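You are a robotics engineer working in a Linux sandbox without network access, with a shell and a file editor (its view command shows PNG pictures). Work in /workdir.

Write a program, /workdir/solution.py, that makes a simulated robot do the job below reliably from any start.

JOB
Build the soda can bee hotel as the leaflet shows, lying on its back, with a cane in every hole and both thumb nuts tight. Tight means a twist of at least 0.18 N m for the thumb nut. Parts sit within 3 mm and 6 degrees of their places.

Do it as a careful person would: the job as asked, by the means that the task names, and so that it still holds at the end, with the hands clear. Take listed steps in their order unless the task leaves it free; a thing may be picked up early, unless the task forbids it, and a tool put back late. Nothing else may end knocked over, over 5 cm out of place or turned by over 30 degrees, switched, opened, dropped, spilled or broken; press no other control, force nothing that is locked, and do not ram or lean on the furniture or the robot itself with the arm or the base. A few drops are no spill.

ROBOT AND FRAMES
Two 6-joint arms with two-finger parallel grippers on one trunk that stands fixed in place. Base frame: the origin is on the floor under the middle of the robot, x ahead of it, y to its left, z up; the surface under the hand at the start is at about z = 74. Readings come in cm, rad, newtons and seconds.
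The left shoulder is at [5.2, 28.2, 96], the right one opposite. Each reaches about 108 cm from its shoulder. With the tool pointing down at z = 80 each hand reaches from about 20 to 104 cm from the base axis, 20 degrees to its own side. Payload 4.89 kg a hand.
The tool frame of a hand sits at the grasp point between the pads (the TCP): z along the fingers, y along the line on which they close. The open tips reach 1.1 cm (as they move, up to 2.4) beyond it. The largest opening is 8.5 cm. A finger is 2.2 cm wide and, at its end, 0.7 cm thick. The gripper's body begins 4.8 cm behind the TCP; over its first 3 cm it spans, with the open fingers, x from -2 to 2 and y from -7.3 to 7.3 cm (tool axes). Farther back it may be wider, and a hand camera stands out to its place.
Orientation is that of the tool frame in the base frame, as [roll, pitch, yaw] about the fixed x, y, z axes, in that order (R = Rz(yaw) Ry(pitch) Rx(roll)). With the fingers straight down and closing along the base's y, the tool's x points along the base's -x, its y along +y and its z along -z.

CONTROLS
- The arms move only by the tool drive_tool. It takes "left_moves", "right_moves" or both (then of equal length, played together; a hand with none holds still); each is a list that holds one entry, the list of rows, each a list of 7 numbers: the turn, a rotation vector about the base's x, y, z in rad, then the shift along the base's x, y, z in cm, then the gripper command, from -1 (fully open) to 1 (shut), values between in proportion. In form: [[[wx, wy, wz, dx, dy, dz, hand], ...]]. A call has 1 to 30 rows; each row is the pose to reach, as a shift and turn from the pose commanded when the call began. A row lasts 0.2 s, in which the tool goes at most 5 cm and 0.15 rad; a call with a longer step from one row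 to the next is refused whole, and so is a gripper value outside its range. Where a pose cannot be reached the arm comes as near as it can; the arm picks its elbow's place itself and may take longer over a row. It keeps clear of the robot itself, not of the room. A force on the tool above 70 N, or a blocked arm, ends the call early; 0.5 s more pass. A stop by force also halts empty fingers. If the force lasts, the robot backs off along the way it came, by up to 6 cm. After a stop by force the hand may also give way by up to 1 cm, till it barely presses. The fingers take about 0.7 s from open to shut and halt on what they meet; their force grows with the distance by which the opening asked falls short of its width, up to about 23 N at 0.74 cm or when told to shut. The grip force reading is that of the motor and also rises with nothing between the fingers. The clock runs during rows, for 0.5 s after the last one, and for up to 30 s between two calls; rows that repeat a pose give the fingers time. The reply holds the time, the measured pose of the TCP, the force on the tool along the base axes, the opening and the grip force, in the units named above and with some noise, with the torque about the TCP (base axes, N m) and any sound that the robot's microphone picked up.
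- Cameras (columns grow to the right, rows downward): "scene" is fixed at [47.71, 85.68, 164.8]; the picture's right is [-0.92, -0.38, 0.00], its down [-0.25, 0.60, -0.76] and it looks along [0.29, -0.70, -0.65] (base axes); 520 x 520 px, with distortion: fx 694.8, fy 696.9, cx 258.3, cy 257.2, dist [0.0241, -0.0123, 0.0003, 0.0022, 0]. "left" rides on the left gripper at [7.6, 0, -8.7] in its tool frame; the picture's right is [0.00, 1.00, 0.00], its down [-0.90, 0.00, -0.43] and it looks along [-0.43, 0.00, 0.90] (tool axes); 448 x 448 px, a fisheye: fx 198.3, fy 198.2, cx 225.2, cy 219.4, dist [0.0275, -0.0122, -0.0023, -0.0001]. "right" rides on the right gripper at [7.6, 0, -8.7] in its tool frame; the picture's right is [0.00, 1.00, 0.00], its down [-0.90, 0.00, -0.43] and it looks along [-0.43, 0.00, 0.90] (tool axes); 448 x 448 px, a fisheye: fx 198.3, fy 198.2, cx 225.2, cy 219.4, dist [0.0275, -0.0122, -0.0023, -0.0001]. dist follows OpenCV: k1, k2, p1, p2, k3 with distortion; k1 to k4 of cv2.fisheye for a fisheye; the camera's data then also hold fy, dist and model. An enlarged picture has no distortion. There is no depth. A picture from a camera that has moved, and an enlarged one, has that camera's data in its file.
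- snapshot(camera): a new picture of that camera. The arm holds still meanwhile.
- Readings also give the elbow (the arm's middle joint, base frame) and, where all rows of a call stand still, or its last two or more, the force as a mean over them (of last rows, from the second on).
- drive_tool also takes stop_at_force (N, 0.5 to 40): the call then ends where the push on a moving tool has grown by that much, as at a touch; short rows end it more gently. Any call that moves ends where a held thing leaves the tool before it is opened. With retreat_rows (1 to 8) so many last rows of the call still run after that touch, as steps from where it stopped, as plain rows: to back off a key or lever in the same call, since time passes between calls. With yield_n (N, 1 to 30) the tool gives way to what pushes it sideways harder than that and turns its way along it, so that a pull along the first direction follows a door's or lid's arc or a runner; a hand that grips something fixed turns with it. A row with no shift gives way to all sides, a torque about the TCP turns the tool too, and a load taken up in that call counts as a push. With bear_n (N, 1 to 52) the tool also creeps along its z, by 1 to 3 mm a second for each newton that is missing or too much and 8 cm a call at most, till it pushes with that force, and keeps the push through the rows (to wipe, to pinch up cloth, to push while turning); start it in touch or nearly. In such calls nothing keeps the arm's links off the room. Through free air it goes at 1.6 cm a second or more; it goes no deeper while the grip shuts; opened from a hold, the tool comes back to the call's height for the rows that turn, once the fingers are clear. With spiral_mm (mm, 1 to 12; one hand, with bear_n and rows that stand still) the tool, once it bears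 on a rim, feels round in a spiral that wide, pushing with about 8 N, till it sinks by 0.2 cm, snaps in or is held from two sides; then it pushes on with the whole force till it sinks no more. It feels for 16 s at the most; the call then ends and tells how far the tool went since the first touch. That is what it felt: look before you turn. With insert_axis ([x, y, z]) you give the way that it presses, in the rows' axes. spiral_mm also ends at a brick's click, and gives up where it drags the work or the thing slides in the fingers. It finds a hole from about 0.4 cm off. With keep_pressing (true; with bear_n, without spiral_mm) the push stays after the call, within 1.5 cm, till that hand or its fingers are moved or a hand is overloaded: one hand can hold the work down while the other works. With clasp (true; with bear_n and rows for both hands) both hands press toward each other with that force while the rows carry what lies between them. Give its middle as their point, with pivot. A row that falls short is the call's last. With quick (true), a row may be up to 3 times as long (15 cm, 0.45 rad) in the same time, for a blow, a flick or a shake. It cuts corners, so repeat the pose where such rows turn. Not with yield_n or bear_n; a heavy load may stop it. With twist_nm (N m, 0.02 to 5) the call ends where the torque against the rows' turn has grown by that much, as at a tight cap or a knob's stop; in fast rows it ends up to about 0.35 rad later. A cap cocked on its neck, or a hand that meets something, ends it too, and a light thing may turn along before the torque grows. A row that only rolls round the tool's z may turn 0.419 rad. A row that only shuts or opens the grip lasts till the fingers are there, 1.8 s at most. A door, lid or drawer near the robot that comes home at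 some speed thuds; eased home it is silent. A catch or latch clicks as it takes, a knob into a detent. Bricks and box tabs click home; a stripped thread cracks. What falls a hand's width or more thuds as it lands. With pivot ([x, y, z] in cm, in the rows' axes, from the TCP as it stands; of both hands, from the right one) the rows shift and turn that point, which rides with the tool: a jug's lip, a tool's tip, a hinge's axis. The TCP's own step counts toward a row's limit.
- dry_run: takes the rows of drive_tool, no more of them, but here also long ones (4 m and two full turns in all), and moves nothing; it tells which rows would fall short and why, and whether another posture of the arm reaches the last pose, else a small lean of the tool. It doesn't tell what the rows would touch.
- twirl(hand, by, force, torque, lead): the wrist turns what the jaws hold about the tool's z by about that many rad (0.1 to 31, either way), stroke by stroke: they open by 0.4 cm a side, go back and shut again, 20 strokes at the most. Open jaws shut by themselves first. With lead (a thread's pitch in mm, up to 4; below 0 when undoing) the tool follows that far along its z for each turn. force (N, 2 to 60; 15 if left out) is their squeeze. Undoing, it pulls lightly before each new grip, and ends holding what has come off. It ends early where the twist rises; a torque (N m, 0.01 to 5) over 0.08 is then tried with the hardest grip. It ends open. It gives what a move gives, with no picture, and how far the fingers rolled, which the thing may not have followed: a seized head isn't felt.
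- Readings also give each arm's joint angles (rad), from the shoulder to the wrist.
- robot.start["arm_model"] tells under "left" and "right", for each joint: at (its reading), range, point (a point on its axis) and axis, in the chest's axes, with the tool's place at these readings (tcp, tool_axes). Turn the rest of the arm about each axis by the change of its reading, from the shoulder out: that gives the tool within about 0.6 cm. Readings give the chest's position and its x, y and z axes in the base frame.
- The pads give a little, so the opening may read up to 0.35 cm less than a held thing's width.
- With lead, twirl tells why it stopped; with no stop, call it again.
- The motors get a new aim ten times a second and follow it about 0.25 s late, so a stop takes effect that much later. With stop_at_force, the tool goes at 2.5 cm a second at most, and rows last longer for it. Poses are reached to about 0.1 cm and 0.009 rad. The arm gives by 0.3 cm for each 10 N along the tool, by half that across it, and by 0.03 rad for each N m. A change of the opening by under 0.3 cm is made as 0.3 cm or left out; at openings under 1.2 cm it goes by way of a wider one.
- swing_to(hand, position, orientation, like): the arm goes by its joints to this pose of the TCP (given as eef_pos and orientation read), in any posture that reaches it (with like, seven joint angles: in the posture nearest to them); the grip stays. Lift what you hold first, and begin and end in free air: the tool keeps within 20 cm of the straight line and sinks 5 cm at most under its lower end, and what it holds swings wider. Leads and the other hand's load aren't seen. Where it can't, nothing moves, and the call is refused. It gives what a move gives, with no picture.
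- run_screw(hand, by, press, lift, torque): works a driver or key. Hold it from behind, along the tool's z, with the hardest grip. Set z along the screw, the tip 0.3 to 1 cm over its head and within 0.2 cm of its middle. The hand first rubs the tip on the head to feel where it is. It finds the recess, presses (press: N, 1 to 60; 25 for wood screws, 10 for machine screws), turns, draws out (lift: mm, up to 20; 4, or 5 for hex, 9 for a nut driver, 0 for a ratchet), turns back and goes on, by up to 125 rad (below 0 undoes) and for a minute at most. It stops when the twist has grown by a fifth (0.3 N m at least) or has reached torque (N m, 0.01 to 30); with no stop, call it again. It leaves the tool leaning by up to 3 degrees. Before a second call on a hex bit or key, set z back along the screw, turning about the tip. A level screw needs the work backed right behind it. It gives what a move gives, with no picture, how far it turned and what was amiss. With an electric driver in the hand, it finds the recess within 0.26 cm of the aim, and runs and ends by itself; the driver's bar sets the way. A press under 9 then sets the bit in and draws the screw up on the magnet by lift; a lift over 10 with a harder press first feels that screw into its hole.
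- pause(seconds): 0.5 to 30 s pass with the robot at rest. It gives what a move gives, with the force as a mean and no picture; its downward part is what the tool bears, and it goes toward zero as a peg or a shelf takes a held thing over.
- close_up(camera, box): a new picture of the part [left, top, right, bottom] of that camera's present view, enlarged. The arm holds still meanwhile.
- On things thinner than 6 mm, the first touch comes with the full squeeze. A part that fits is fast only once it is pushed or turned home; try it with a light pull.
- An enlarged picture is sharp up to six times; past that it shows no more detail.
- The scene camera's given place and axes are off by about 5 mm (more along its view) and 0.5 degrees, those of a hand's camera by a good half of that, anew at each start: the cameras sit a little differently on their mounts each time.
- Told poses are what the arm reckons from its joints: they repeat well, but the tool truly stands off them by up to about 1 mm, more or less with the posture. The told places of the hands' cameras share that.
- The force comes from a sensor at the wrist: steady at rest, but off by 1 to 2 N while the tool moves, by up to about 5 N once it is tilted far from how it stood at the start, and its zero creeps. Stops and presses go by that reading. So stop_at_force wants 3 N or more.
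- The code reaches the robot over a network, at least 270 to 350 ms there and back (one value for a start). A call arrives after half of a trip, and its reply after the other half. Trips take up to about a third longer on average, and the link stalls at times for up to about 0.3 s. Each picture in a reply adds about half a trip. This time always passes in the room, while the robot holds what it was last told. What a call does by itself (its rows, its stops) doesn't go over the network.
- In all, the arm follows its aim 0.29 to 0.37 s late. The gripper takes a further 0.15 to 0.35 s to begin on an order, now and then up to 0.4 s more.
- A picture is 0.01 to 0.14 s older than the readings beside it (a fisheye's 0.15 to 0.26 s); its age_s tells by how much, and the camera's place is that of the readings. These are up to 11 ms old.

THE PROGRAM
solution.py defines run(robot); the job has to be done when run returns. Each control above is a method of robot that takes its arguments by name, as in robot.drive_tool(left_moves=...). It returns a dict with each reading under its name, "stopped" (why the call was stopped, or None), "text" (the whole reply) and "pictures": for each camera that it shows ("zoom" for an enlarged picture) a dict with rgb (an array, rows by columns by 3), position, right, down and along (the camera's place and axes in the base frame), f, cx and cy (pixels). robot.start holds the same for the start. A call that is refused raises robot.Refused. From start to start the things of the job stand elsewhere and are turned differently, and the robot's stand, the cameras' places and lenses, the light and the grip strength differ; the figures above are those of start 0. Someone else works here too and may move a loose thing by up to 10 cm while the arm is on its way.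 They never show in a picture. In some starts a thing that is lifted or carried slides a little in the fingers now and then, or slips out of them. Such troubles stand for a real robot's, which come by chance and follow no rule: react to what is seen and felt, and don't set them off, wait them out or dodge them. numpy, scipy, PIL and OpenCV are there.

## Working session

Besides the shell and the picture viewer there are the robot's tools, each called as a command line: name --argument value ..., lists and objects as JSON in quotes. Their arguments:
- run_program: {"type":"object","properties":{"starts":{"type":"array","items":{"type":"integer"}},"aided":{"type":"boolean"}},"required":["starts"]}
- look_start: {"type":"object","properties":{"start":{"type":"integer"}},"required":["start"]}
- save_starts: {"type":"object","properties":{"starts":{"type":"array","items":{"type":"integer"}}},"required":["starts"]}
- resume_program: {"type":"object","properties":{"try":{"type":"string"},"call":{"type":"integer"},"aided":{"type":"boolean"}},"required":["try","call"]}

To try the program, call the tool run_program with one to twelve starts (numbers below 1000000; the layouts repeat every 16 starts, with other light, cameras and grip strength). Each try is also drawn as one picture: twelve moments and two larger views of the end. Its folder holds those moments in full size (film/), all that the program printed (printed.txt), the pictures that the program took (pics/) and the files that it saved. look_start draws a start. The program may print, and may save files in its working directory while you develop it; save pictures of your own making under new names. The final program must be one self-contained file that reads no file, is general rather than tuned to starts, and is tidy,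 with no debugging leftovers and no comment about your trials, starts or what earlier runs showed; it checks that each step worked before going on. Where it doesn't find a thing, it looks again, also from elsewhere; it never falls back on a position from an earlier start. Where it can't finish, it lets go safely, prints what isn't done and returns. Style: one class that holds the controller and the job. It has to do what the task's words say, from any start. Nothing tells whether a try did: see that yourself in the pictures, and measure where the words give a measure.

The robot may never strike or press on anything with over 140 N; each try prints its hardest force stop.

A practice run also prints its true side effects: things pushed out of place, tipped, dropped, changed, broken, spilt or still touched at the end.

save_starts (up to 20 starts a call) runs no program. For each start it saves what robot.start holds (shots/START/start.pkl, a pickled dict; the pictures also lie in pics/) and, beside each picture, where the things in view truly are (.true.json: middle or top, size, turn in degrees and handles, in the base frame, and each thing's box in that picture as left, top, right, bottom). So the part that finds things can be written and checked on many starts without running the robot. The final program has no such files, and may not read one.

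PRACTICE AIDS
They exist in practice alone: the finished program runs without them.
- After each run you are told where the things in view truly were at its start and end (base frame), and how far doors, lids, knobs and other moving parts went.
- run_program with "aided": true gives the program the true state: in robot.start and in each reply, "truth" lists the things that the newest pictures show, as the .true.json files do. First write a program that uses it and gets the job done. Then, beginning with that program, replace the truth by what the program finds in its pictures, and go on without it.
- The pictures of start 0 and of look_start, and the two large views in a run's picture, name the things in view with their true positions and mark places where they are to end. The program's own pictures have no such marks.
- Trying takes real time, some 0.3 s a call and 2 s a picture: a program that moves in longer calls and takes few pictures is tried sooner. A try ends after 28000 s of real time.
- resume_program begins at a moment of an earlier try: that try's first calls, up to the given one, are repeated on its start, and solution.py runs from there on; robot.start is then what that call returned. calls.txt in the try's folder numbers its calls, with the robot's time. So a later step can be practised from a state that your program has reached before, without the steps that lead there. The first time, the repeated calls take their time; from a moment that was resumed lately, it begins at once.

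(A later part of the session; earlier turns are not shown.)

run_program --starts '[7,8,11,12,13,14,15,16,17,18,19,20]' --aided true

```text
start 7: the program ran to its end; ended at 912 s after 463 calls; force stops 0; side effects: none; picture: runs/020_start7/film.png
truly, at the start (base frame, cm): back board middle [84.1, 1.3, 80.2], turned -93.0 degrees; lined can sleeve middle [67.0, 10.2, 78.2], turned -103.0 degrees; drilled face plate middle [73.4, -16.7, 74.6], turned -85.0 degrees; roof board middle [83.2, -20.4, 79.9], turned -70.0 degrees; roof board middle [87.9, -18.6, 79.9], turned -70.0 degrees; bamboo cane middle [75.0, 26.6, 79.7], turned -69.0 degrees; bamboo cane middle [76.2, 23.3, 79.7], turned -69.0 degrees; bamboo cane middle [77.5, 20.0, 79.7], turned -69.0 degrees; bamboo cane middle [78.7, 16.8, 79.7], turned -69.0 degrees; bamboo cane middle [79.3, 26.4, 79.7], turned -69.0 degrees; bamboo cane middle [80.6, 23.1, 79.7], turned -69.0 degrees; bamboo cane middle [81.9, 19.8, 79.7], turned -69.0 degrees; thumb nut middle [64.9, -26.5, 74.7], turned -98.0 degrees; thumb nut middle [67.2, 0.0, 74.7], turned -158.0 degrees; address label middle [69.5, -41.5, 81.5], turned -90.0 degrees; label feeder middle [72.1, -41.5, 77.7], turned -90.0 degrees
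truly, at the end (base frame, cm): back board middle [79.3, -5.0, 80.2], turned -87.0 degrees; lined can sleeve middle [75.3, -5.3, 79.7], turned -70.0 degrees; drilled face plate middle [75.3, -5.2, 84.6], turned -87.0 degrees; roof board middle [82.6, -9.2, 80.9], turned 48.0 degrees; roof board middle [82.1, -0.4, 80.9], turned -42.0 degrees; bamboo cane middle [75.3, -5.2, 81.1], turned -47.0 degrees; bamboo cane middle [75.5, -6.9, 81.1], turned -119.0 degrees; bamboo cane middle [76.9, -6.0, 81.1], turned -68.0 degrees; bamboo cane middle [76.8, -4.3, 81.1], turned -176.0 degrees; bamboo cane middle [75.3, -3.5, 81.1], turned -116.0 degrees; bamboo cane middle [73.8, -4.4, 81.1], turned -44.0 degrees; bamboo cane middle [74.0, -6.1, 81.1], turned -67.0 degrees; thumb nut middle [75.1, -0.4, 85.9], turned -79.0 degrees; thumb nut middle [75.6, -10.0, 85.9], turned 180.0 degrees; address label middle [69.5, -41.5, 81.5], turned -90.0 degrees; label feeder middle [72.1, -41.5, 77.7], turned -90.0 degrees
TROUBLE 156 the thumb nut is not where it was
done 13 cpu 52

start 8: the program ran to its end; ended at 900 s after 452 calls; force stops 0; side effects: none; picture: runs/020_start8/film.png
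truly, at the start (base frame, cm): back board middle [85.4, -2.8, 80.2], turned -89.0 degrees; lined can sleeve middle [71.2, -7.1, 78.2], turned -94.0 degrees; drilled face plate middle [71.5, -20.9, 74.6], turned 38.0 degrees; roof board middle [84.5, -25.6, 79.9], turned -107.0 degrees; roof board middle [89.3, -27.0, 79.9], turned -107.0 degrees; bamboo cane middle [85.2, 20.6, 79.7], turned -88.0 degrees; bamboo cane middle [85.3, 17.1, 79.7], turned -88.0 degrees; bamboo cane middle [85.4, 13.6, 79.7], turned -88.0 degrees; bamboo cane middle [85.6, 10.1, 79.7], turned -88.0 degrees; bamboo cane middle [89.2, 19.0, 79.7], turned -88.0 degrees; bamboo cane middle [89.4, 15.5, 79.7], turned -88.0 degrees; bamboo cane middle [89.5, 12.0, 79.7], turned -88.0 degrees; thumb nut middle [61.7, -15.2, 74.7], turned -90.0 degrees; thumb nut middle [79.6, -36.6, 74.7], turned 163.0 degrees; address label middle [69.5, -46.5, 81.5], turned -90.0 degrees; label feeder middle [72.1, -46.5, 77.7], turned -90.0 degrees
truly, at the end (base frame, cm): back board middle [79.2, -6.9, 80.2], turned -92.0 degrees; lined can sleeve middle [75.1, -6.8, 79.7], turned -127.0 degrees; drilled face plate middle [75.2, -6.7, 84.6], turned 88.0 degrees; roof board middle [82.1, -11.4, 80.9], turned -137.0 degrees; roof board middle [82.4, -2.6, 80.9], turned 133.0 degrees; bamboo cane middle [75.2, -6.9, 81.1], turned -23.0 degrees; bamboo cane middle [75.1, -8.4, 81.1], turned -125.0 degrees; bamboo cane middle [76.6, -7.6, 81.1], turned -75.0 degrees; bamboo cane middle [75.2, -5.0, 81.1], turned -123.0 degrees; bamboo cane middle [73.7, -5.9, 81.1], turned -47.0 degrees; bamboo cane middle [73.7, -7.6, 81.1], turned -47.0 degrees; thumb nut middle [75.0, -11.6, 85.9], turned -142.0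 degrees; thumb nut middle [75.3, -2.0, 85.9], turned 133.0 degrees; address label middle [69.5, -46.5, 81.5], turned -90.0 degrees; label feeder middle [72.1, -46.5, 77.7], turned -90.0 degrees
done 13 cpu 50

start 11: the program ran to its end; ended at 925 s after 462 calls; force stops 0; side effects: none; picture: runs/020_start11/film.png
truly, at the start (base frame, cm): back board middle [84.6, 8.8, 80.2], turned -87.0 degrees; lined can sleeve middle [67.4, 10.6, 78.2], turned 41.0 degrees; drilled face plate middle [73.8, -14.7, 74.6], turned 23.0 degrees; roof board middle [86.2, -13.4, 79.9], turned -82.0 degrees; roof board middle [91.2, -12.7, 79.9], turned -82.0 degrees; bamboo cane middle [83.4, 33.7, 79.7], turned -86.0 degrees; bamboo cane middle [83.6, 30.2, 79.7], turned -86.0 degrees; bamboo cane middle [83.9, 26.7, 79.7], turned -86.0 degrees; bamboo cane middle [84.2, 23.2, 79.7], turned -86.0 degrees; bamboo cane middle [87.5, 32.2, 79.7], turned -86.0 degrees; bamboo cane middle [87.8, 28.8, 79.7], turned -86.0 degrees; bamboo cane middle [88.0, 25.3, 79.7], turned -86.0 degrees; thumb nut middle [68.0, -26.3, 74.7], turned -98.0 degrees; thumb nut middle [66.0, -1.2, 74.7], turned -94.0 degrees; address label middle [69.5, -36.5, 81.5], turned -90.0 degrees; label feeder middle [72.1, -36.5, 77.7], turned -90.0 degrees
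truly, at the end (base frame, cm): back board middle [76.0, -0.9, 80.2], turned -78.0 degrees; lined can sleeve middle [72.1, -1.8, 79.7], turned 8.0 degrees; drilled face plate middle [72.1, -1.8, 84.6], turned 102.0 degrees; roof board middle [79.9, -4.6, 80.9], turned -123.0 degrees; roof board middle [78.1, 4.0, 80.9], turned 147.0 degrees; bamboo cane middle [72.0, -1.8, 81.1], turned -34.0 degrees; bamboo cane middle [72.5, -3.4, 81.1], turned -107.0 degrees; bamboo cane middle [73.7, -2.3, 81.1], turned -168.0 degrees; bamboo cane middle [73.4, -0.7, 81.1], turned -168.0 degrees; bamboo cane middle [71.8, -0.1, 81.1], turned -94.0 degrees; bamboo cane middle [70.4, -1.2, 81.1], turned -33.0 degrees; bamboo cane middle [70.8, -3.0, 81.1], turned -50.0 degrees; thumb nut middle [71.0, 2.9, 85.9], turned -171.0 degrees; thumb nut middle [73.1, -6.5, 85.9], turned -130.0 degrees; address label middle [69.5, -36.5, 81.5], turned -90.0 degrees; label feeder middle [72.1, -36.5, 77.7], turned -90.0 degrees
done 13 cpu 50

start 12: the program ran to its end; ended at 947 s after 483 calls; force stops 0; side effects: hotel roof1 is still touched; picture: runs/020_start12/film.png
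truly, at the start (base frame, cm): back board middle [84.1, 4.6, 80.2], turned -89.0 degrees; lined can sleeve middle [67.3, 18.9, 78.2], turned 95.0 degrees; drilled face plate middle [70.6, -26.9, 74.6], turned 9.0 degrees; roof board middle [78.8, -12.4, 79.9], turned -127.0 degrees; roof board middle [82.8, -15.4, 79.9], turned -127.0 degrees; bamboo cane middle [78.2, 27.9, 79.7], turned -77.0 degrees; bamboo cane middle [79.0, 24.5, 79.7], turned -77.0 degrees; bamboo cane middle [79.8, 21.1, 79.7], turned -77.0 degrees; bamboo cane middle [80.6, 17.7, 79.7], turned -77.0 degrees; bamboo cane middle [82.5, 27.1, 79.7], turned -77.0 degrees; bamboo cane middle [83.3, 23.7, 79.7], turned -77.0 degrees; bamboo cane middle [84.1, 20.3, 79.7], turned -77.0 degrees; thumb nut middle [63.2, -8.5, 74.7], turned -62.0 degrees; thumb nut middle [68.3, 2.0, 74.7], turned -73.0 degrees; cane holder middle [81.3, 23.2, 75.5], turned -77.0 degrees; address label middle [69.5, -41.5, 81.5], turned -90.0 degrees
truly, at the end (base frame, cm): back board middle [74.3, 2.2, 80.2], turned -73.0 degrees; lined can sleeve middle [70.5, 1.1, 79.7], turned 134.0 degrees; drilled face plate middle [70.5, 1.0, 84.6], turned -73.0 degrees; roof board middle [78.8, -12.4, 79.9], turned -127.0 degrees; roof board middle [76.0, 7.3, 82.4], turned 152.0 degrees; bamboo cane middle [70.4, 0.9, 81.1], turned -28.0 degrees; bamboo cane middle [71.0, -0.6, 81.1], turned -105.0 degrees; bamboo cane middle [72.2, 0.6, 81.1], turned -59.0 degrees; bamboo cane middle [71.7, 2.2, 81.1], turned -163.0 degrees; bamboo cane middle [69.9, 2.6, 81.1], turned -89.0 degrees; bamboo cane middle [68.9, 1.3, 81.1], turned -38.0 degrees; bamboo cane middle [69.4, -0.3, 81.1], turned -28.0 degrees; thumb nut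 middle [69.1, 5.6, 85.9], turned -42.0 degrees; thumb nut middle [71.9, -3.6, 85.9], turned 127.0 degrees; cane holder middle [81.3, 23.2, 75.5], turned -77.0 degrees; board holder middle [80.8, -13.9, 75.2], turned -127.0 degrees
TROUBLE 483 the roof board does not go in
nd, step)
    ~~~~~~~~~~~^^^^^^^^^^^^
  File "solution.py", line 1230, in g
    if any(w in str(e) for w in _FATAL): raise ValueError(str(e))
                                         ^^^^^^^^^^^^^^^^^^^^^^^^
ValueError: the roof board does not go in

done 11 cpu 54

start 13: the program ran to its end; ended at 932 s after 452 calls; force stops 0; side effects: hotel roof1 is still touched; picture: runs/020_start13/film.png
truly, at the start (base frame, cm): back board middle [79.9, -3.9, 80.2], turned -13.0 degrees; lined can sleeve middle [71.0, 23.1, 78.2], turned 68.0 degrees; drilled face plate middle [76.1, -24.8, 74.6], turned -84.0 degrees; roof board middle [83.7, -26.8, 79.9], turned -92.0 degrees; roof board middle [88.7, -26.9, 79.9], turned -92.0 degrees; bamboo cane middle [81.2, 24.1, 79.7], turned -96.0 degrees; bamboo cane middle [80.9, 20.6, 79.7], turned -96.0 degrees; bamboo cane middle [80.5, 17.1, 79.7], turned -96.0 degrees; bamboo cane middle [80.2, 13.6, 79.7], turned -96.0 degrees; bamboo cane middle [85.0, 22.0, 79.7], turned -96.0 degrees; bamboo cane middle [84.7, 18.5, 79.7], turned -96.0 degrees; bamboo cane middle [84.3, 15.0, 79.7], turned -96.0 degrees; thumb nut middle [66.0, -27.6, 74.7], turned 158.0 degrees; thumb nut middle [63.1, -1.6, 74.7], turned 72.0 degrees; address label middle [69.5, -46.5, 81.5], turned -90.0 degrees; cane holder middle [82.7, 18.7, 75.5], turned -96.0 degrees
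truly, at the end (base frame, cm): back board middle [77.3, -5.3, 80.2], turned -14.0 degrees; lined can sleeve middle [76.4, -9.2, 79.7], turned 39.0 degrees; drilled face plate middle [76.3, -9.3, 84.6], turned -14.0 degrees; roof board middle [83.7, -26.8, 79.9], turned -92.0 degrees; roof board middle [73.8, -1.4, 82.5], turned -149.0 degrees; bamboo cane middle [76.4, -9.2, 81.1], turned -60.0 degrees; bamboo cane middle [78.0, -9.7, 81.1], turned -45.0 degrees; bamboo cane middle [77.5, -8.1, 81.1], turned -118.0 degrees; bamboo cane middle [75.9, -7.6, 81.1], turned -116.0 degrees; bamboo cane middle [74.7, -8.8, 81.1], turned -45.0 degrees; bamboo cane middle [75.2, -10.5, 81.1], turned -1.0 degrees; bamboo cane middle [76.8, -10.7, 81.1], turned -16.0 degrees; thumb nut middle [71.7, -8.1, 85.9], turned 164.0 degrees; thumb nut middle [81.1, -10.3, 85.9], turned 49.0 degrees; cane holder middle [82.7, 18.7, 75.5], turned -96.0 degrees; board holder middle [86.2, -26.8, 75.2], turned -92.0 degrees
TROUBLE 452 the roof board does not go in
nd, step)
    ~~~~~~~~~~~^^^^^^^^^^^^
  File "solution.py", line 1230, in g
    if any(w in str(e) for w in _FATAL): raise ValueError(str(e))
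                                         ^^^^^^^^^^^^^^^^^^^^^^^^
ValueError: the roof board does not go in

done 11 cpu 51

start 14: the program ran to its end; ended at 926 s after 462 calls; force stops 0; side effects: none; picture: runs/020_start14/film.png
truly, at the start (base frame, cm): back board middle [81.0, 1.9, 80.2], turned -93.0 degrees; lined can sleeve middle [65.3, 2.8, 78.2], turned 114.0 degrees; drilled face plate middle [73.3, -19.6, 74.6], turned -83.0 degrees; roof board middle [82.4, -17.1, 79.9], turned -88.0 degrees; roof board middle [87.4, -17.0, 79.9], turned -88.0 degrees; bamboo cane middle [75.1, 28.2, 79.7], turned -114.0 degrees; bamboo cane middle [73.6, 25.0, 79.7], turned -114.0 degrees; bamboo cane middle [72.2, 21.8, 79.7], turned -114.0 degrees; bamboo cane middle [70.8, 18.6, 79.7], turned -114.0 degrees; bamboo cane middle [78.0, 24.9, 79.7], turned -114.0 degrees; bamboo cane middle [76.6, 21.7, 79.7], turned -114.0 degrees; bamboo cane middle [75.2, 18.5, 79.7], turned -114.0 degrees; thumb nut middle [65.2, -12.2, 74.7], turned -169.0 degrees; thumb nut middle [67.1, -5.1, 74.7], turned 53.0 degrees; cane holder middle [74.8, 22.6, 75.5], turned -114.0 degrees; address label middle [69.5, -41.5, 81.5], turned -90.0 degrees
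truly, at the end (base frame, cm): back board middle [74.9, 0.3, 80.2], turned -85.0 degrees; lined can sleeve middle [71.0, 0.0, 79.7], turned 149.0 degrees; drilled face plate middle [70.9, 0.0, 84.6], turned -85.0 degrees; roof board middle [78.4, -3.8, 80.9], turned -130.0 degrees; roof board middle [77.6, 5.0, 80.9], turned 140.0 degrees; bamboo cane middle [70.9, 0.1, 81.1], turned -159.0 degrees; bamboo cane middle [71.1, -1.7, 81.1], turned -70.0 degrees; bamboo cane middle [72.5, -0.7, 81.1], turned 171.0 degrees; bamboo cane middle [72.4, 1.0, 81.1], turned 154.0 degrees; bamboo cane middle [70.8, 1.7, 81.1], turned 110.0 degrees; bamboo cane middle [69.4, 0.7, 81.1], turned -176.0 degrees; bamboo cane middle [69.5, -0.9, 81.1], turned -117.0 degrees; thumb nut middle [70.5, 4.7, 85.9], turned -158.0 degrees; thumb nut middle [71.4, -4.8, 85.9], turned 47.0 degrees; address label middle [69.5, -41.5, 81.5], turned -90.0 degrees; label feeder middle [72.1, -41.5, 77.7], turned -90.0 degrees
done 13 cpu 53

start 15: the program ran to its end; ended at 873 s after 441 calls; force stops 0; side effects: none; picture: runs/020_start15/film.png
truly, at the start (base frame, cm): back board middle [81.5, 1.2, 80.2], turned 77.0 degrees; lined can sleeve middle [76.2, 22.5, 78.2], turned -169.0 degrees; drilled face plate middle [65.6, -18.2, 74.6], turned 88.0 degrees; roof board middle [84.8, -19.5, 79.9], turned -73.0 degrees; roof board middle [89.6, -18.0, 79.9], turned -73.0 degrees; bamboo cane middle [85.5, 27.4, 79.7], turned -90.0 degrees; bamboo cane middle [85.5, 23.9, 79.7], turned -90.0 degrees; bamboo cane middle [85.5, 20.4, 79.7], turned -90.0 degrees; bamboo cane middle [85.5, 16.9, 79.7], turned -90.0 degrees; bamboo cane middle [89.5, 25.6,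 79.7], turned -90.0 degrees; bamboo cane middle [89.5, 22.1, 79.7], turned -90.0 degrees; bamboo cane middle [89.5, 18.6, 79.7], turned -90.0 degrees; thumb nut middle [71.9, -30.0, 74.7], turned 38.0 degrees; thumb nut middle [67.4, -5.7, 74.7], turned -11.0 degrees; address label middle [69.5, -41.5, 81.5], turned -90.0 degrees; label feeder middle [72.1, -41.5, 77.7], turned -90.0 degrees
truly, at the end (base frame, cm): back board middle [78.9, 1.1, 80.2], turned 82.0 degrees; lined can sleeve middle [82.9, 0.5, 79.7], turned 123.0 degrees; drilled face plate middle [82.8, 0.5, 84.6], turned 82.0 degrees; roof board middle [76.5, 5.9, 80.9], turned 37.0 degrees; roof board middle [75.2, -2.9, 80.9], turned -53.0 degrees; bamboo cane middle [83.1, 2.1, 81.1], turned -129.0 degrees; bamboo cane middle [81.5, 1.5, 81.1], turned -38.0 degrees; bamboo cane middle [81.2, -0.2, 81.1], turned -53.0 degrees; bamboo cane middle [82.6, -1.3, 81.1], turned -84.0 degrees; thumb nut middle [82.2, -4.2, 85.9], turned -8.0 degrees; thumb nut middle [83.5, 5.3, 85.9], turned 33.0 degrees; address label middle [69.5, -41.5, 81.5], turned -90.0 degrees; label feeder middle [72.1, -41.5, 77.7], turned -90.0 degrees; red tape gun middle [80.9, -54.1, 76.9], turned 2.0 degrees
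done 13 cpu 50

start 16: the program ran to its end; ended at 934 s after 462 calls; force stops 0; side effects: none; picture: runs/020_start16/film.png
truly, at the start (base frame, cm): back board middle [80.1, 1.0, 80.2], turned 110.0 degrees; lined can sleeve middle [64.8, 26.3, 78.2], turned 141.0 degrees; drilled face plate middle [70.4, -22.8, 74.6], turned -89.0 degrees; roof board middle [87.3, -22.7, 79.9], turned -69.0 degrees; roof board middle [92.0, -20.9, 79.9], turned -69.0 degrees; bamboo cane middle [78.8, 28.4, 79.7], turned -105.0 degrees; bamboo cane middle [77.9, 25.0, 79.7], turned -105.0 degrees; bamboo cane middle [77.0, 21.6, 79.7], turned -105.0 degrees; bamboo cane middle [76.0, 18.3, 79.7], turned -105.0 degrees; bamboo cane middle [82.2, 25.6, 79.7], turned -105.0 degrees; bamboo cane middle [81.3, 22.2, 79.7], turned -105.0 degrees; bamboo cane middle [80.4, 18.9, 79.7], turned -105.0 degrees; thumb nut middle [79.7, -30.9, 74.7], turned -84.0 degrees; thumb nut middle [62.7, -1.6, 74.7], turned 56.0 degrees; address label middle [69.5, -41.5, 81.5], turned -90.0 degrees; label feeder middle [72.1, -41.5, 77.7], turned -90.0 degrees
truly, at the end (base frame, cm): back board middle [77.9, -0.9, 80.2], turned 107.0 degrees; lined can sleeve middle [81.7, 0.3, 79.7], turned 99.0 degrees; drilled face plate middle [81.8, 0.3, 84.6], turned -73.0 degrees; roof board middle [73.7, 2.5, 80.9], turned 62.0 degrees; roof board middle [76.4, -6.0, 80.9], turned -28.0 degrees; bamboo cane middle [81.8, 0.3, 81.1], turned -149.0 degrees; bamboo cane middle [81.3, 1.9, 81.1], turned 157.0 degrees; bamboo cane middle [80.1, 0.7, 81.1], turned -163.0 degrees; bamboo cane middle [80.6, -0.9, 81.1], turned -45.0 degrees; bamboo cane middle [82.3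, -1.4, 81.1], turned 122.0 degrees; bamboo cane middle [83.4, -0.1, 81.1], turned -179.0 degrees; bamboo cane middle [83.0, 1.6, 81.1], turned 152.0 degrees; thumb nut middle [83.2, -4.3, 85.9], turned -61.0 degrees; thumb nut middle [80.3, 4.9, 85.9], turned 63.0 degrees; address label middle [69.5, -41.5, 81.5], turned -90.0 degrees; label feeder middle [72.1, -41.5, 77.7], turned -90.0 degrees
TROUBLE 107 the thumb nut is not where it was
done 13 cpu 52

start 17: the program ran to its end; ended at 933 s after 463 calls; force stops 0; side effects: none; picture: runs/020_start17/film.png
truly, at the start (base frame, cm): back board middle [89.7, -2.8, 80.2], turned -94.0 degrees; lined can sleeve middle [71.5, -0.7, 78.2], turned -75.0 degrees; drilled face plate middle [73.4, -14.2, 74.6], turned 79.0 degrees; roof board middle [87.7, -26.4, 79.9], turned -77.0 degrees; roof board middle [92.5, -25.2, 79.9], turned -77.0 degrees; bamboo cane middle [77.8, 21.2, 79.7], turned -72.0 degrees; bamboo cane middle [78.9, 17.9, 79.7], turned -72.0 degrees; bamboo cane middle [80.0, 14.5, 79.7], turned -72.0 degrees; bamboo cane middle [81.1, 11.2, 79.7], turned -72.0 degrees; bamboo cane middle [82.2, 20.8, 79.7], turned -72.0 degrees; bamboo cane middle [83.3, 17.5, 79.7], turned -72.0 degrees; bamboo cane middle [84.4, 14.1, 79.7], turned -72.0 degrees; thumb nut middle [68.8, -26.7, 74.7], turned 85.0 degrees; thumb nut middle [77.1, -27.3, 74.7], turned -156.0 degrees; address label middle [74.5, -46.5, 81.5], turned -90.0 degrees; label feeder middle [77.1, -46.5, 77.7], turned -90.0 degrees
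truly, at the end (base frame, cm): back board middle [79.7, -6.7, 80.2], turned -88.0 degrees; lined can sleeve middle [75.6, -6.8, 79.7], turned -28.0 degrees; drilled face plate middle [75.6, -6.8, 84.6], turned 92.0 degrees; roof board middle [82.9, -11.0, 80.9], turned 47.0 degrees; roof board middle [82.5, -2.1, 80.9], turned -43.0 degrees; bamboo cane middle [75.6, -6.8, 81.1], turned -45.0 degrees; bamboo cane middle [75.6, -8.5, 81.1], turned -120.0 degrees; bamboo cane middle [77.1, -7.6, 81.1], turned -71.0 degrees; bamboo cane middle [77.0, -5.8, 81.1], turned -148.0 degrees; bamboo cane middle [75.5, -5.0, 81.1], turned -119.0 degrees; bamboo cane middle [74.0, -6.0, 81.1], turned -46.0 degrees; bamboo cane middle [74.2, -7.6, 81.1], turned -73.0 degrees; thumb nut middle [75.8, -11.6, 85.9], turned 72.0 degrees; thumb nut middle [75.5, -2.0, 85.9], turned -163.0 degrees; address label middle [74.5, -46.5, 81.5], turned -90.0 degrees; label feeder middle [77.1, -46.5, 77.7], turned -90.0 degrees
done 13 cpu 50

start 18: the program ran to its end; ended at 899 s after 446 calls; force stops 0; side effects: none; picture: runs/020_start18/film.png
truly, at the start (base frame, cm): back board middle [83.0, 1.8, 80.2], turned 3.0 degrees; lined can sleeve middle [70.2, 22.7, 78.2], turned 162.0 degrees; drilled face plate middle [64.2, 6.5, 74.6], turned 100.0 degrees; roof board middle [83.5, -16.0, 79.9], turned -93.0 degrees; roof board middle [88.5, -16.3, 79.9], turned -93.0 degrees; bamboo cane middle [84.8, 26.2, 79.7], turned -90.0 degrees; bamboo cane middle [84.8, 22.7, 79.7], turned -90.0 degrees; bamboo cane middle [84.8, 19.2, 79.7], turned -90.0 degrees; bamboo cane middle [84.7, 15.7, 79.7], turned -90.0 degrees; bamboo cane middle [88.8, 24.5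, 79.7], turned -90.0 degrees; bamboo cane middle [88.8, 21.0, 79.7], turned -90.0 degrees; bamboo cane middle [88.7, 17.5, 79.7], turned -90.0 degrees; thumb nut middle [66.5, -15.6, 74.7], turned 60.0 degrees; thumb nut middle [75.0, -16.8, 74.7], turned 69.0 degrees; address label middle [69.5, -41.5, 81.5], turned -90.0 degrees; label feeder middle [72.1, -41.5, 77.7], turned -90.0 degrees
truly, at the end (base frame, cm): back board middle [75.7, -0.7, 80.2], turned 13.0 degrees; lined can sleeve middle [76.6, -4.6, 79.7], turned 162.0 degrees; drilled face plate middle [76.5, -4.6, 84.6], turned -167.0 degrees; roof board middle [79.3, 3.3, 80.9], turned 148.0 degrees; roof board middle [70.6, 1.3, 80.9], turned -122.0 degrees; bamboo cane middle [76.6, -4.7, 81.1], turned -49.0 degrees; bamboo cane middle [78.1, -4.2, 81.1], turned -18.0 degrees; bamboo cane middle [77.0, -3.0, 81.1], turned -90.0 degrees; bamboo cane middle [75.4, -3.4, 81.1], turned -79.0 degrees; bamboo cane middle [74.8, -5.0, 81.1], turned -17.0 degrees; bamboo cane middle [76.0, -6.2, 81.1], turned 27.0 degrees; bamboo cane middle [77.6, -6.0, 81.1], turned -48.0 degrees; thumb nut middle [81.2, -3.5, 85.9], turned 77.0 degrees; thumb nut middle [71.9, -5.6, 85.9], turned 70.0 degrees; address label middle [69.5, -41.5, 81.5], turned -90.0 degrees; label feeder middle [72.1, -41.5, 77.7], turned -90.0 degrees
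done 13 cpu 50

start 19: the program ran to its end; ended at 956 s after 465 calls; force stops 0; side effects: none; picture: runs/020_start19/film.png
truly, at the start (base frame, cm): back board middle [83.1, 1.7, 80.2], turned -79.0 degrees; lined can sleeve middle [68.3, 26.2, 78.2], turned 101.0 degrees; drilled face plate middle [77.5, -18.2, 74.6], turned -86.0 degrees; roof board middle [87.4, -22.3, 79.9], turned -105.0 degrees; roof board middle [92.3, -23.5, 79.9], turned -105.0 degrees; bamboo cane middle [78.9, 27.4, 79.7], turned -109.0 degrees; bamboo cane middle [77.7, 24.1, 79.7], turned -109.0 degrees; bamboo cane middle [76.6, 20.7, 79.7], turned -109.0 degrees; bamboo cane middle [75.5, 17.4, 79.7], turned -109.0 degrees; bamboo cane middle [82.1, 24.4, 79.7], turned -109.0 degrees; bamboo cane middle [80.9, 21.1, 79.7], turned -109.0 degrees; bamboo cane middle [79.8, 17.8, 79.7], turned -109.0 degrees; thumb nut middle [70.4, -13.5, 74.7], turned -23.0 degrees; thumb nut middle [79.9, -30.9, 74.7], turned -28.0 degrees; cane holder middle [79.1, 21.8, 75.5], turned -109.0 degrees; address label middle [74.5, -41.5, 81.5], turned -90.0 degrees
truly, at the end (base frame, cm): back board middle [77.0, -3.2, 80.2], turned -80.0 degrees; lined can sleeve middle [73.0, -3.9, 79.7], turned 51.0 degrees; drilled face plate middle [73.2, -3.8, 84.6], turned 100.0 degrees; roof board middle [80.9, -7.0, 80.9], turned -125.0 degrees; roof board middle [79.3, 1.7, 80.9], turned 145.0 degrees; bamboo cane middle [73.3, -3.9, 81.1], turned -144.0 degrees; bamboo cane middle [73.5, -5.5, 81.1], turned -66.0 degrees; bamboo cane middle [74.8, -4.5, 81.1], turned 179.0 degrees; bamboo cane middle [74.6, -2.7, 81.1], turned 161.0 degrees; bamboo cane middle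 [72.9, -2.1, 81.1], turned 115.0 degrees; bamboo cane middle [71.6, -3.2, 81.1], turned -170.0 degrees; bamboo cane middle [71.8, -5.0, 81.1], turned -95.0 degrees; thumb nut middle [73.9, -8.6, 85.9], turned -55.0 degrees; thumb nut middle [72.3, 0.8, 85.9], turned 84.0 degrees; address label middle [74.5, -41.5, 81.5], turned -90.0 degrees; label feeder middle [77.1, -41.5, 77.7], turned -90.0 degrees
TROUBLE 71 the face plate is not where it was
done 13 cpu 54

start 20: the program ran to its end; ended at 937 s after 454 calls; force stops 0; side effects: none; picture: runs/020_start20/film.png
truly, at the start (base frame, cm): back board middle [84.9, -5.1, 80.2], turned -89.0 degrees; lined can sleeve middle [70.7, 15.7, 78.2], turned -9.0 degrees; drilled face plate middle [73.0, -22.3, 74.6], turned 137.0 degrees; roof board middle [84.5, -25.7, 79.9], turned -95.0 degrees; roof board middle [89.5, -26.1, 79.9], turned -95.0 degrees; bamboo cane middle [79.3, 21.3, 79.7], turned -88.0 degrees; bamboo cane middle [79.5, 17.8, 79.7], turned -88.0 degrees; bamboo cane middle [79.6, 14.3, 79.7], turned -88.0 degrees; bamboo cane middle [79.8, 10.8, 79.7], turned -88.0 degrees; bamboo cane middle [83.4, 19.7, 79.7], turned -88.0 degrees; bamboo cane middle [83.5, 16.2, 79.7], turned -88.0 degrees; bamboo cane middle [83.7, 12.7, 79.7], turned -88.0 degrees; thumb nut middle [67.3, 0.9, 74.7], turned 101.0 degrees; thumb nut middle [62.8, -30.3, 74.7], turned -75.0 degrees; address label middle [69.5, -46.5, 81.5], turned -90.0 degrees; label feeder middle [72.1, -46.5, 77.7], turned -90.0 degrees
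truly, at the end (base frame, cm): back board middle [79.8, -6.6, 80.2], turned -81.0 degrees; lined can sleeve middle [75.9, -7.3, 79.7], turned 30.0 degrees; drilled face plate middle [75.9, -7.2, 84.6], turned 99.0 degrees; roof board middle [83.6, -10.5, 80.9], turned -126.0 degrees; roof board middle [82.1, -1.7, 80.9], turned 144.0 degrees; bamboo cane middle [75.9, -7.1, 81.1], turned -35.0 degrees; bamboo cane middle [76.2, -8.8, 81.1], turned -65.0 degrees; bamboo cane middle [77.6, -7.8, 81.1], turned -139.0 degrees; bamboo cane middle [77.3, -6.2, 81.1], turned -171.0 degrees; bamboo cane middle [75.7, -5.5, 81.1], turned -110.0 degrees; bamboo cane middle [74.3, -6.5, 81.1], turned -36.0 degrees; bamboo cane middle [74.6, -8.1, 81.1], turned -81.0 degrees; thumb nut middle [76.7, -11.9, 85.9], turned 75.0 degrees; thumb nut middle [75.1, -2.5, 85.9], turned -45.0 degrees; address label middle [69.5, -46.5, 81.5], turned -90.0 degrees; label feeder middle [72.1, -46.5, 77.7], turned -90.0 degrees
done 13 cpu 51
```

```bash
cd /workdir; python3 dev/summ.py 020; for s in 12 13; do echo == $s; grep -n "== roof" runs/020_start$s/log.txt | head -1; awk '/== roof/{f=1} f' runs/020_start$s/log.txt | cut -c1-150 | head -60; done
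```

```text
020_start11 roof 0.14 0.11 | nut 0.03 0.31 0.00 0.35 | misfit 0.4 cost 2.1 | low nut0.69 holde0.61 | slid |
020_start12 roof 0.56 0.27 0.29 1.66 0.28 0.27 | nut 0.00 0.40 0.00 0.01 0.30 | misfit 0.41 cost 9.2 | low holde0.67 | slid c118:nutH | c483  set_in the roof board does not go in
020_start13 roof 0.08 0.31 0.28 1.61 0.25 0.28 | nut 0.00 0.35 0.01 0.34 | misfit 0.36 cost 2.6 | low board0.70 | slid | c452  set_in the roof board does not go in
020_start14 roof 0.07 1.35 1.38 1.21 -0.05 | nut 0.02 0.31 0.03 0.37 | misfit 0.38 cost 1.6 | low holde0.71 | slid |
020_start15 roof 0.04 -0.00 | nut 0.03 0.33 0.02 0.30 | misfit 0.4 cost 2.0 | low holde0.71 | slid c227:caneH c319:caneH c377:caneH |
020_start16 roof 1.36 0.11 0.02 | nut 0.00 0.38 0.01 0.32 | misfit 0.29 cost 2.0 | low nut0.00 caneH0.71 | slid | c107  take the thumb nut is not where it was
020_start17 roof -0.05 -0.08 | nut 0.05 0.13 0.32 0.04 0.25 0.29 | misfit 0.43 cost 1.5 | low sleev0.69 sleevH0.71 plateH0.69 holde0.71 | slid c75:plateH |
020_start18 roof 0.04 0.05 | nut 0.04 0.34 0.01 0.34 | misfit 0.63 cost 1.7 | low holde0.71 | slid c77:plateH |
020_start19 roof 0.04 -0.01 | nut 0.01 0.31 0.04 0.39 | misfit 0.39 cost 1.7 | low plate0.07 holde0.70 | slid c179:nutH | c71  take the face plate is not where it was
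020_start20 roof 0.09 1.27 0.16 | nut 0.02 0.36 0.02 0.40 | misfit 0.4 cost 1.7 | low cane0.70 | slid c216:caneH c283:caneH c329:caneH c445:boardH |
020_start7 roof 0.01 0.01 | nut 0.04 0.32 0.03 0.35 | misfit 0.38 cost 2.0 | low plate0.71 nut0.08 holde0.64 | slid | c156  take the thumb nut is not where it was
020_start8 roof 0.01 -0.08 | nut 0.03 0.35 0.00 0.35 | misfit 0.33 cost 1.6 | low sleevH0.70 holde0.66 | slid c175:nutH c270:caneH |
== 12
425: 797.9 c402  fit_part == roof board
 797.9 c402  fit_part == roof board
 797.9 c402   plan roof board right cost 0.2 lean 6
 797.9 c402   take 
 807.1 c406    fit roof rack  0.91 d[0.04 -0.06 -0.03] r[-0.0 -0.0 0.1] err[-0.10 0.03 -0.03] tilt0 p 404 405
 807.1 c406    fit roof board  0.94 d[-0.04 -0.02 0.02] r[-0.2 0.2 0.1] err[-0.14 -0.00 -0.02] tilt0 p 404 405
 809.9 c409    fit roof rack  0.93 d[0.04 0.04 -0.04] r[-0.0 -0.0 0.0] err[-0.06 0.07 -0.04] tilt0 p 407 408
 809.9 c409    fit roof board  0.98 d[-0.02 -0.03 0.02] r[-0.2 0.0 -0.0] err[-0.12 0.00 -0.01] tilt0 p 407 408
 814.1 c410    move r at[82.55 -15.51 85.46] F[-0.1 -1.0 1.0] Mz0.00 gap2.56 q6 -0.77 off[-0.04 -0.00 -0.04] 0.3deg 
 815.6 c411    jaws 0.0 r at[82.56 -15.51 85.48] F[0.1 -1.0 1.1] Mz0.00 gap0.80 q6 -0.77 f28.7
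 817.7 c413   fit roof board held 0.86 d[-0.11 -0.11 -0.02] r[-0.8 0.7 0.1] err[-0.14 -0.11 -0.00] tilt0 p 412
 817.7 c413   fit roof board held 0.84 d[-0.12 -0.11 -0.03] r[-0.8 0.7 0.0] err[-0.14 -0.11 -0.01] tilt0 p 412
 817.7 c413   set_in 
 823.3 c416    fit roof board held 0.93 d[-0.04 0.04 -0.01] r[0.0 0.1 0.2] err[-0.08 0.15 0.31] tilt6 p 414 415
 823.3 c416    fit roof board held 0.94 d[-0.05 0.05 -0.03] r[-0.1 -0.1 0.2] err[-0.09 0.15 0.28] tilt6 p 414 415
 823.3 c416    fit back board  0.90 d[-0.17 0.25 0.01] r[-0.0 0.0 -0.0] err[-0.08 0.07 -0.02] tilt0 p 414 415
 825.9 c419    fit roof board held 0.92 d[-0.05 0.04 -0.02] r[-0.2 -0.1 0.2] err[-0.08 0.14 0.28] tilt6 p 417 418
 825.9 c419    fit roof board held 0.92 d[-0.05 0.04 -0.03] r[-0.2 -0.1 0.2] err[-0.08 0.14 0.27] tilt6 p 417 418
 825.9 c419    fit back board  0.88 d[0.02 -0.01 0.00] r[-0.0 0.0 0.0] err[-0.07 0.05 -0.03] tilt0 p 417 418
 832.6 c420    move r at[75.11 8.60 88.51] F[-0.4 1.0 -1.0] Mz-0.04 gap0.80 q6 1.00 off[0.07 -0.01 -0.01] 0.0deg 
 832.6 c422    fit roof board held 0.89 d[-0.04 0.03 -0.02] r[0.0 0.1 0.2] err[-0.06 0.19 0.24] tilt6 p 420 421
 832.6 c422    fit roof board held 0.90 d[-0.03 0.02 -0.06] r[0.0 0.2 0.2] err[-0.05 0.18 0.20] tilt6 p 420 421
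 832.6 c422    fit back board  0.87 d[-0.00 -0.03 -0.01] r[0.0 -0.0 -0.4] err[-0.07 0.02 -0.04] tilt0 p 420 421
 836.0 c425    fit roof board held 0.90 d[-0.04 0.03 -0.02] r[-0.0 0.2 0.2] err[-0.06 0.10 0.33] tilt6 p 423 424
 836.0 c425    fit roof board held 0.89 d[-0.04 0.03 -0.03] r[-0.0 0.2 0.2] err[-0.06 0.10 0.31] tilt6 p 423 424
 836.0 c425    fit back board  0.83 d[0.01 0.02 0.01] r[0.0 0.0 0.1] err[-0.06 0.04 -0.02] tilt0 p 423 424
 844.3 c429    move r at[75.62 8.25 88.31] F[-0.3 1.1 -0.9] Mz-0.04 gap0.80 q6 0.99 off[-0.02 -0.08 0.44] 0.0deg stopped in row 5 (right hand): the fo
 851.2 c430    ease_roof r at[75.59 7.49 87.06] F[0.6 1.5 -0.2] Mz-0.10 gap0.80 q6 0.96 height 0.56 None
 851.2 c431    fit roof board held 0.91 d[-0.05 0.07 -0.01] r[0.5 0.4 0.2] err[-0.05 0.15 0.27] tilt0 p 430
 851.2 c431    fit roof board held 0.90 d[-0.06 0.07 -0.04] r[0.4 0.3 0.2] err[-0.06 0.15 0.23] tilt0 p 430
 853.9 c434    fit roof board held 0.92 d[-0.08 0.09 -0.03] r[0.4 0.3 0.3] err[-0.08 0.15 0.33] tilt0 p 432 433
 853.9 c434    fit roof board held 0.89 d[-0.15 0.13 -0.18] r[1.0 1.3 0.2] err[-0.16 0.19 0.19] tilt0 p 432 433
 853.9 c434    fit back board  0.92 d[0.00 -0.01 0.00] r[0.0 0.0 -0.0] err[-0.06 0.03 -0.03] tilt0 p 432 433
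 857.4 c437    fit roof board held 0.89 d[-0.09 0.07 -0.03] r[0.3 0.4 0.1] err[-0.10 0.14 0.25] tilt5 p 435 436
 857.4 c437    fit roof board held 0.89 d[-0.09 0.07 -0.04] r[0.3 0.4 0.1] err[-0.10 0.13 0.24] tilt5 p 435 436
 857.4 c437    fit back board  0.87 d[0.01 0.02 -0.00] r[0.0 -0.0 -0.0] err[-0.05 0.05 -0.03] tilt0 p 435 436
 860.7 c438    move r at[75.65 8.33 88.32] F[0.3 1.4 -0.5] Mz-0.07 gap0.80 q6 1.00 off[-0.02 -0.01 0.45] 0.0deg stopped in row 5 (right hand): the for
 867.6 c439    ease_roof r at[75.61 7.53 86.77] F[-1.4 1.2 3.1] Mz-0.04 gap0.80 q6 0.96 height 0.27 None
 867.6 c440    fit roof board held 0.91 d[-0.06 0.06 -0.01] r[0.4 0.7 0.3] err[-0.10 0.14 0.28] tilt0 p 439
 867.6 c440    fit roof board held 0.92 d[-0.08 0.07 -0.03] r[0.6 0.9 0.3] err[-0.12 0.15 0.26] tilt0 p 439
 870.5 c443    fit roof board held 0.91 d[-0.09 0.09 -0.04] r[0.5 0.6 0.3] err[-0.15 0.13 0.30] tilt0 p 441 442
 870.5 c443    fit roof board held 0.89 d[-0.10 0.09 -0.04] r[0.5 0.6 0.3] err[-0.15 0.13 0.29] tilt0 p 441 442
 870.5 c443    fit back board  0.93 d[-0.02 -0.02 -0.00] r[0.0 -0.0 0.0] err[-0.07 0.03 -0.03] tilt0 p 441 442
 874.1 c446    fit roof board held 0.88 d[-0.08 0.07 -0.01] r[0.6 0.9 0.1] err[-0.11 0.10 0.25] tilt5 p 444 445
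 874.1 c446    fit roof board held 0.88 d[-0.10 0.08 -0.03] r[0.5 0.6 0.2] err[-0.12 0.10 0.23] tilt5 p 444 445
 874.1 c446    fit back board  0.89 d[0.02 0.03 0.01] r[-0.0 0.0 0.2] err[-0.05 0.06 -0.02] tilt0 p 444 445
 879.3 c448    move r at[75.58 8.31 88.32] F[0.0 2.0 -0.6] Mz-0.06 gap0.80 q6 1.00 off[-0.02 0.03 0.46] 0.0deg stopped in row 5 (right hand): the forc
 886.1 c449    ease_roof r at[75.57 7.50 86.78] F[-0.4 0.5 4.0] Mz-0.05 gap0.80 q6 0.96 height 0.29 None
 886.1 c450    fit roof board held 0.90 d[-0.08 0.06 -0.02] r[0.3 0.7 0.3] err[-0.01 0.11 0.28] tilt0 p 449
 886.1 c450    fit roof board held 0.90 d[-0.10 0.07 -0.07] r[0.5 0.9 0.3] err[-0.03 0.12 0.23] tilt0 p 449
 889.1 c451    move r at[75.58 7.49 88.27] F[-0.5 0.6 -0.5] Mz-0.06 gap0.80 q6 0.96 off[0.01 -0.01 -0.23] 0.1deg 
 889.1 c453    fit roof board held 0.87 d[-0.12 0.09 -0.04] r[0.5 0.9 0.2] err[-0.05 0.13 0.24] tilt0 p 451 452
 889.1 c453    fit roof board held 0.88 d[-0.10 0.07 -0.14] r[0.6 1.0 0.2] err[-0.03 0.11 0.14] tilt0 p 451 452
 889.1 c453    fit back board  0.95 d[-0.00 -0.02 0.00] r[0.0 0.0 -0.3] err[-0.05 0.04 -0.03] tilt0 p 451 452
 892.5 c456    fit roof board held 0.88 d[-0.11 0.08 -0.02] r[0.7 1.3 0.1] err[-0.07 0.17 0.27] tilt5 p 454 455
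 892.5 c456    fit roof board held 0.87 d[-0.11 0.08 0.00] r[0.6 1.2 0.1] err[-0.07 0.18 0.29] tilt5 p 454 455
 892.5 c456    fit back board  0.89 d[0.01 -0.00 0.01] r[-0.0 0.0 0.2] err[-0.04 0.04 -0.02] tilt0 p 454 455
 901.2 c460    move r at[75.65 8.30 88.35] F[-0.6 0.9 0.2] Mz-0.05 gap0.80 q6 0.99 off[0.05 0.02 0.48] 0.1deg stopped in row 5 (right hand): the force
 908.2 c461    ease_roof r at[75.57 7.46 88.15] F[-0.3 1.0 5.1] Mz-0.05 gap0.80 q6 0.96 height 1.66 None
 908.2 c462    fit roof board held 0.90 d[-0.15 0.08 -0.02] r[0.5 1.3 0.2] err[-0.08 0.09 0.24] tilt0 p 461
 908.2 c462    fit roof board held 0.87 d[-0.17 0.10 -0.06] r[0.9 2.0 0.2] err[-0.11 0.10 0.21] tilt0 p 461
== 13
397: 782.5 c373  fit_part == roof board
 782.5 c373  fit_part == roof board
 782.5 c373   plan roof board right cost 0.3 lean 6
 782.5 c373   take 
 786.7 c376    fit roof rack  0.85 d[0.03 -0.01 -0.05] r[0.0 0.0 -0.2] err[-0.06 -0.07 -0.05] tilt0 p 374 375
 786.7 c376    fit roof board  0.93 d[0.00 -0.06 0.03] r[-0.3 0.1 0.0] err[-0.06 -0.10 -0.04] tilt0 p 374 375
 789.8 c379    fit roof rack  0.81 d[-0.01 0.00 -0.04] r[0.0 0.0 0.0] err[-0.07 -0.07 -0.04] tilt0 p 377 378
 789.8 c379    fit roof board  0.95 d[0.01 -0.04 -0.00] r[-0.3 -0.1 -0.0] err[-0.06 -0.13 -0.02] tilt0 p 377 378
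 794.2 c380    move r at[88.61 -27.15 85.52] F[0.0 0.0 -0.2] Mz0.04 gap2.64 q6 -1.55 off[-0.03 0.02 0.03] 0.4deg 
 795.9 c381    jaws 0.0 r at[88.60 -27.15 85.53] F[-0.2 0.0 0.1] Mz0.04 gap0.80 q6 -1.55 f36.7
 798.1 c383   fit roof board held 0.78 d[0.02 -0.03 0.00] r[-0.9 0.2 0.4] err[-0.06 -0.16 -0.00] tilt0 p 382
 798.1 c383   fit roof board held 0.78 d[0.04 0.18 0.18] r[0.2 0.0 0.3] err[-0.03 0.05 0.18] tilt0 p 382
 798.1 c383   set_in 
 803.3 c386    fit roof board held 0.86 d[0.12 0.04 0.05] r[0.7 -1.0 0.2] err[-0.17 0.03 0.02] tilt6 p 384 385
 803.3 c386    fit roof board held 0.89 d[0.11 0.05 0.25] r[0.4 -0.5 0.2] err[-0.18 0.04 0.22] tilt6 p 384 385
 803.3 c386    fit back board  0.96 d[-0.06 -0.02 0.00] r[-0.0 -0.0 0.1] err[-0.15 -0.09 -0.03] tilt0 p 384 385
 806.2 c389    fit roof board held 0.87 d[0.13 0.05 0.05] r[0.6 -0.9 0.2] err[-0.08 0.04 -0.02] tilt5 p 387 388
 806.2 c389    fit roof board held 0.94 d[0.12 0.06 0.21] r[0.4 -0.6 0.2] err[-0.09 0.05 0.15] tilt5 p 387 388
 806.2 c389    fit back board  0.93 d[0.03 0.00 -0.00] r[-0.0 -0.0 -0.0] err[-0.12 -0.09 -0.03] tilt0 p 387 388
 813.0 c390    move r at[72.51 -1.15 88.54] F[0.4 0.0 0.0] Mz0.05 gap0.80 q6 -0.15 off[0.04 0.02 0.01] 0.0deg 
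 813.0 c392    fit roof board held 0.85 d[0.11 0.03 0.05] r[0.7 -1.1 0.4] err[-0.17 -0.05 0.07] tilt5 p 390 391
 813.0 c392    fit roof board held 0.92 d[0.07 0.05 0.36] r[0.5 -0.6 0.4] err[-0.21 -0.03 0.37] tilt5 p 390 391
 813.0 c392    fit back board  0.87 d[0.01 0.01 -0.01] r[-0.0 0.0 -0.2] err[-0.11 -0.07 -0.04] tilt0 p 390 391
 816.5 c395    fit roof board held 0.86 d[0.11 0.03 0.05] r[0.7 -1.1 0.4] err[-0.16 -0.07 -0.01] tilt5 p 393 394
 816.5 c395    fit roof board held 0.92 d[0.06 0.04 0.38] r[0.5 -0.7 0.4] err[-0.20 -0.06 0.31] tilt5 p 393 394
 816.5 c395    fit back board  0.86 d[0.00 0.00 0.00] r[-0.0 -0.0 0.2] err[-0.10 -0.07 -0.03] tilt0 p 393 394
 820.3 c396    move r at[73.00 -0.88 88.03] F[0.7 0.1 3.1] Mz0.03 gap0.80 q6 -0.15 off[0.04 -0.01 0.16] 0.1deg 
 827.4 c397    ease_roof r at[73.61 -1.34 86.58] F[-1.3 -0.4 4.9] Mz0.04 gap0.80 q6 -0.17 height 0.08 None
 827.4 c398    fit roof board held 0.88 d[0.09 0.02 0.04] r[-0.0 0.2 0.3] err[-0.13 -0.10 0.07] tilt0 p 397
 827.4 c398    fit roof board held 0.96 d[0.13 0.04 0.26] r[0.5 -0.6 0.3] err[-0.09 -0.08 0.29] tilt0 p 397
 830.5 c401    fit roof board held 0.93 d[0.00 0.00 -0.02] r[-0.0 0.1 -0.0] err[-0.10 -0.07 0.22] tilt1 p 399 400
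 830.5 c401    fit roof board held 0.94 d[0.02 0.01 -0.12] r[-0.1 0.1 0.0] err[-0.08 -0.06 0.13] tilt1 p 399 400
 830.5 c401    fit back board  0.91 d[-0.02 -0.02 -0.01] r[0.0 0.0 0.0] err[-0.02 0.01 -0.04] tilt0 p 399 400
 834.2 c404    fit roof board held 0.92 d[-0.02 0.01 0.02] r[0.0 0.1 0.1] err[-0.18 0.04 0.26] tilt5 p 402 403
 834.2 c404    fit roof board held 0.91 d[-0.05 -0.00 0.13] r[0.1 -0.0 0.1] err[-0.21 0.03 0.37] tilt5 p 402 403
 834.2 c404    fit back board  0.88 d[-0.01 -0.02 -0.01] r[-0.0 0.0 -0.0] err[-0.03 -0.01 -0.04] tilt0 p 402 403
 837.8 c405    move r at[72.88 -0.90 88.08] F[0.6 -0.3 0.8] Mz0.04 gap0.80 q6 -0.15 off[0.01 0.05 0.46] 0.0deg stopped in row 5 (right hand): the forc
 844.8 c406    ease_roof r at[73.51 -1.36 86.55] F[-1.5 -0.5 4.1] Mz0.07 gap0.80 q6 -0.17 height 0.31 None
 844.8 c407    fit roof board held 0.93 d[0.01 -0.00 0.00] r[-0.1 0.0 -0.0] err[-0.15 0.02 0.26] tilt0 p 406
 844.8 c407    fit roof board held 0.93 d[0.01 -0.00 0.00] r[-0.1 -0.0 -0.0] err[-0.15 0.02 0.26] tilt0 p 406
 847.9 c410    fit roof board held 0.93 d[0.01 -0.00 -0.02] r[-0.1 0.1 -0.0] err[-0.15 0.02 0.27] tilt0 p 408 409
 847.9 c410    fit roof board held 0.94 d[0.02 0.01 -0.09] r[-0.1 0.2 0.0] err[-0.13 0.03 0.19] tilt0 p 408 409
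 847.9 c410    fit back board  0.88 d[-0.02 -0.02 -0.02] r[0.0 0.0 0.1] err[-0.06 -0.03 -0.05] tilt0 p 408 409
 851.7 c413    fit roof board held 0.95 d[-0.01 -0.01 0.00] r[-0.0 0.1 -0.0] err[-0.12 -0.07 0.23] tilt5 p 411 412
 851.7 c413    fit roof board held 0.95 d[-0.02 -0.01 0.04] r[-0.0 0.1 0.0] err[-0.14 -0.07 0.26] tilt5 p 411 412
 851.7 c413    fit back board  0.83 d[-0.01 0.00 -0.02] r[-0.0 0.0 0.0] err[-0.07 -0.03 -0.05] tilt0 p 411 412
 860.9 c417    move r at[72.90 -1.03 88.07] F[0.3 0.0 0.8] Mz0.03 gap0.80 q6 -0.14 off[0.02 -0.01 0.43] 0.3deg stopped in row 5 (right hand): the forc
 867.9 c418    ease_roof r at[73.45 -1.42 86.54] F[0.1 0.1 3.5] Mz0.06 gap0.80 q6 -0.17 height 0.28 None
 867.9 c419    fit roof board held 0.95 d[0.02 0.00 -0.00] r[-0.0 -0.1 0.0] err[-0.10 -0.01 0.25] tilt0 p 418
 867.9 c419    fit roof board held 0.94 d[0.02 0.01 -0.02] r[-0.0 -0.1 0.0] err[-0.10 -0.01 0.23] tilt0 p 418
 871.1 c422    fit roof board held 0.95 d[0.01 -0.01 -0.02] r[-0.1 0.1 0.0] err[-0.10 -0.03 0.19] tilt0 p 420 421
 871.1 c422    fit roof board held 0.94 d[0.03 0.01 -0.11] r[-0.2 0.1 0.0] err[-0.08 -0.02 0.10] tilt0 p 420 421
 871.1 c422    fit back board  0.88 d[-0.03 -0.01 -0.02] r[-0.0 0.0 0.2] err[-0.10 -0.04 -0.05] tilt0 p 420 421
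 874.9 c425    fit roof board held 0.91 d[-0.01 -0.00 0.01] r[0.0 0.1 0.0] err[-0.20 -0.06 0.29] tilt5 p 423 424
 874.9 c425    fit roof board held 0.92 d[-0.03 -0.01 0.08] r[0.0 -0.0 0.1] err[-0.22 -0.06 0.36] tilt5 p 423 424
 874.9 c425    fit back board  0.87 d[0.01 -0.02 -0.01] r[0.0 0.0 -0.3] err[-0.09 -0.06 -0.04] tilt0 p 423 424
 882.2 c428    move r at[72.88 -0.91 88.04] F[0.1 -0.6 0.5] Mz0.06 gap0.80 q6 -0.15 off[0.03 0.03 0.41] 0.1deg stopped in row 5 (right hand): the forc
 889.2 c429    ease_roof r at[73.54 -1.36 87.87] F[-0.9 -0.4 3.9] Mz0.05 gap0.80 q6 -0.18 height 1.61 None
 889.2 c430    fit roof board held 0.92 d[0.01 0.00 -0.01] r[0.1 -0.2 -0.0] err[-0.08 -0.03 0.28] tilt1 p 429
 889.2 c430    fit roof board held 0.90 d[0.03 0.01 -0.07] r[0.0 -0.1 -0.0] err[-0.06 -0.02 0.21] tilt1 p 429
 891.7 c431    move r at[73.56 -1.36 87.94] F[0.0 0.1 -0.9] Mz0.03 gap0.80 q6 -0.18 off[0.02 0.00 -0.33] 0.4deg 
```

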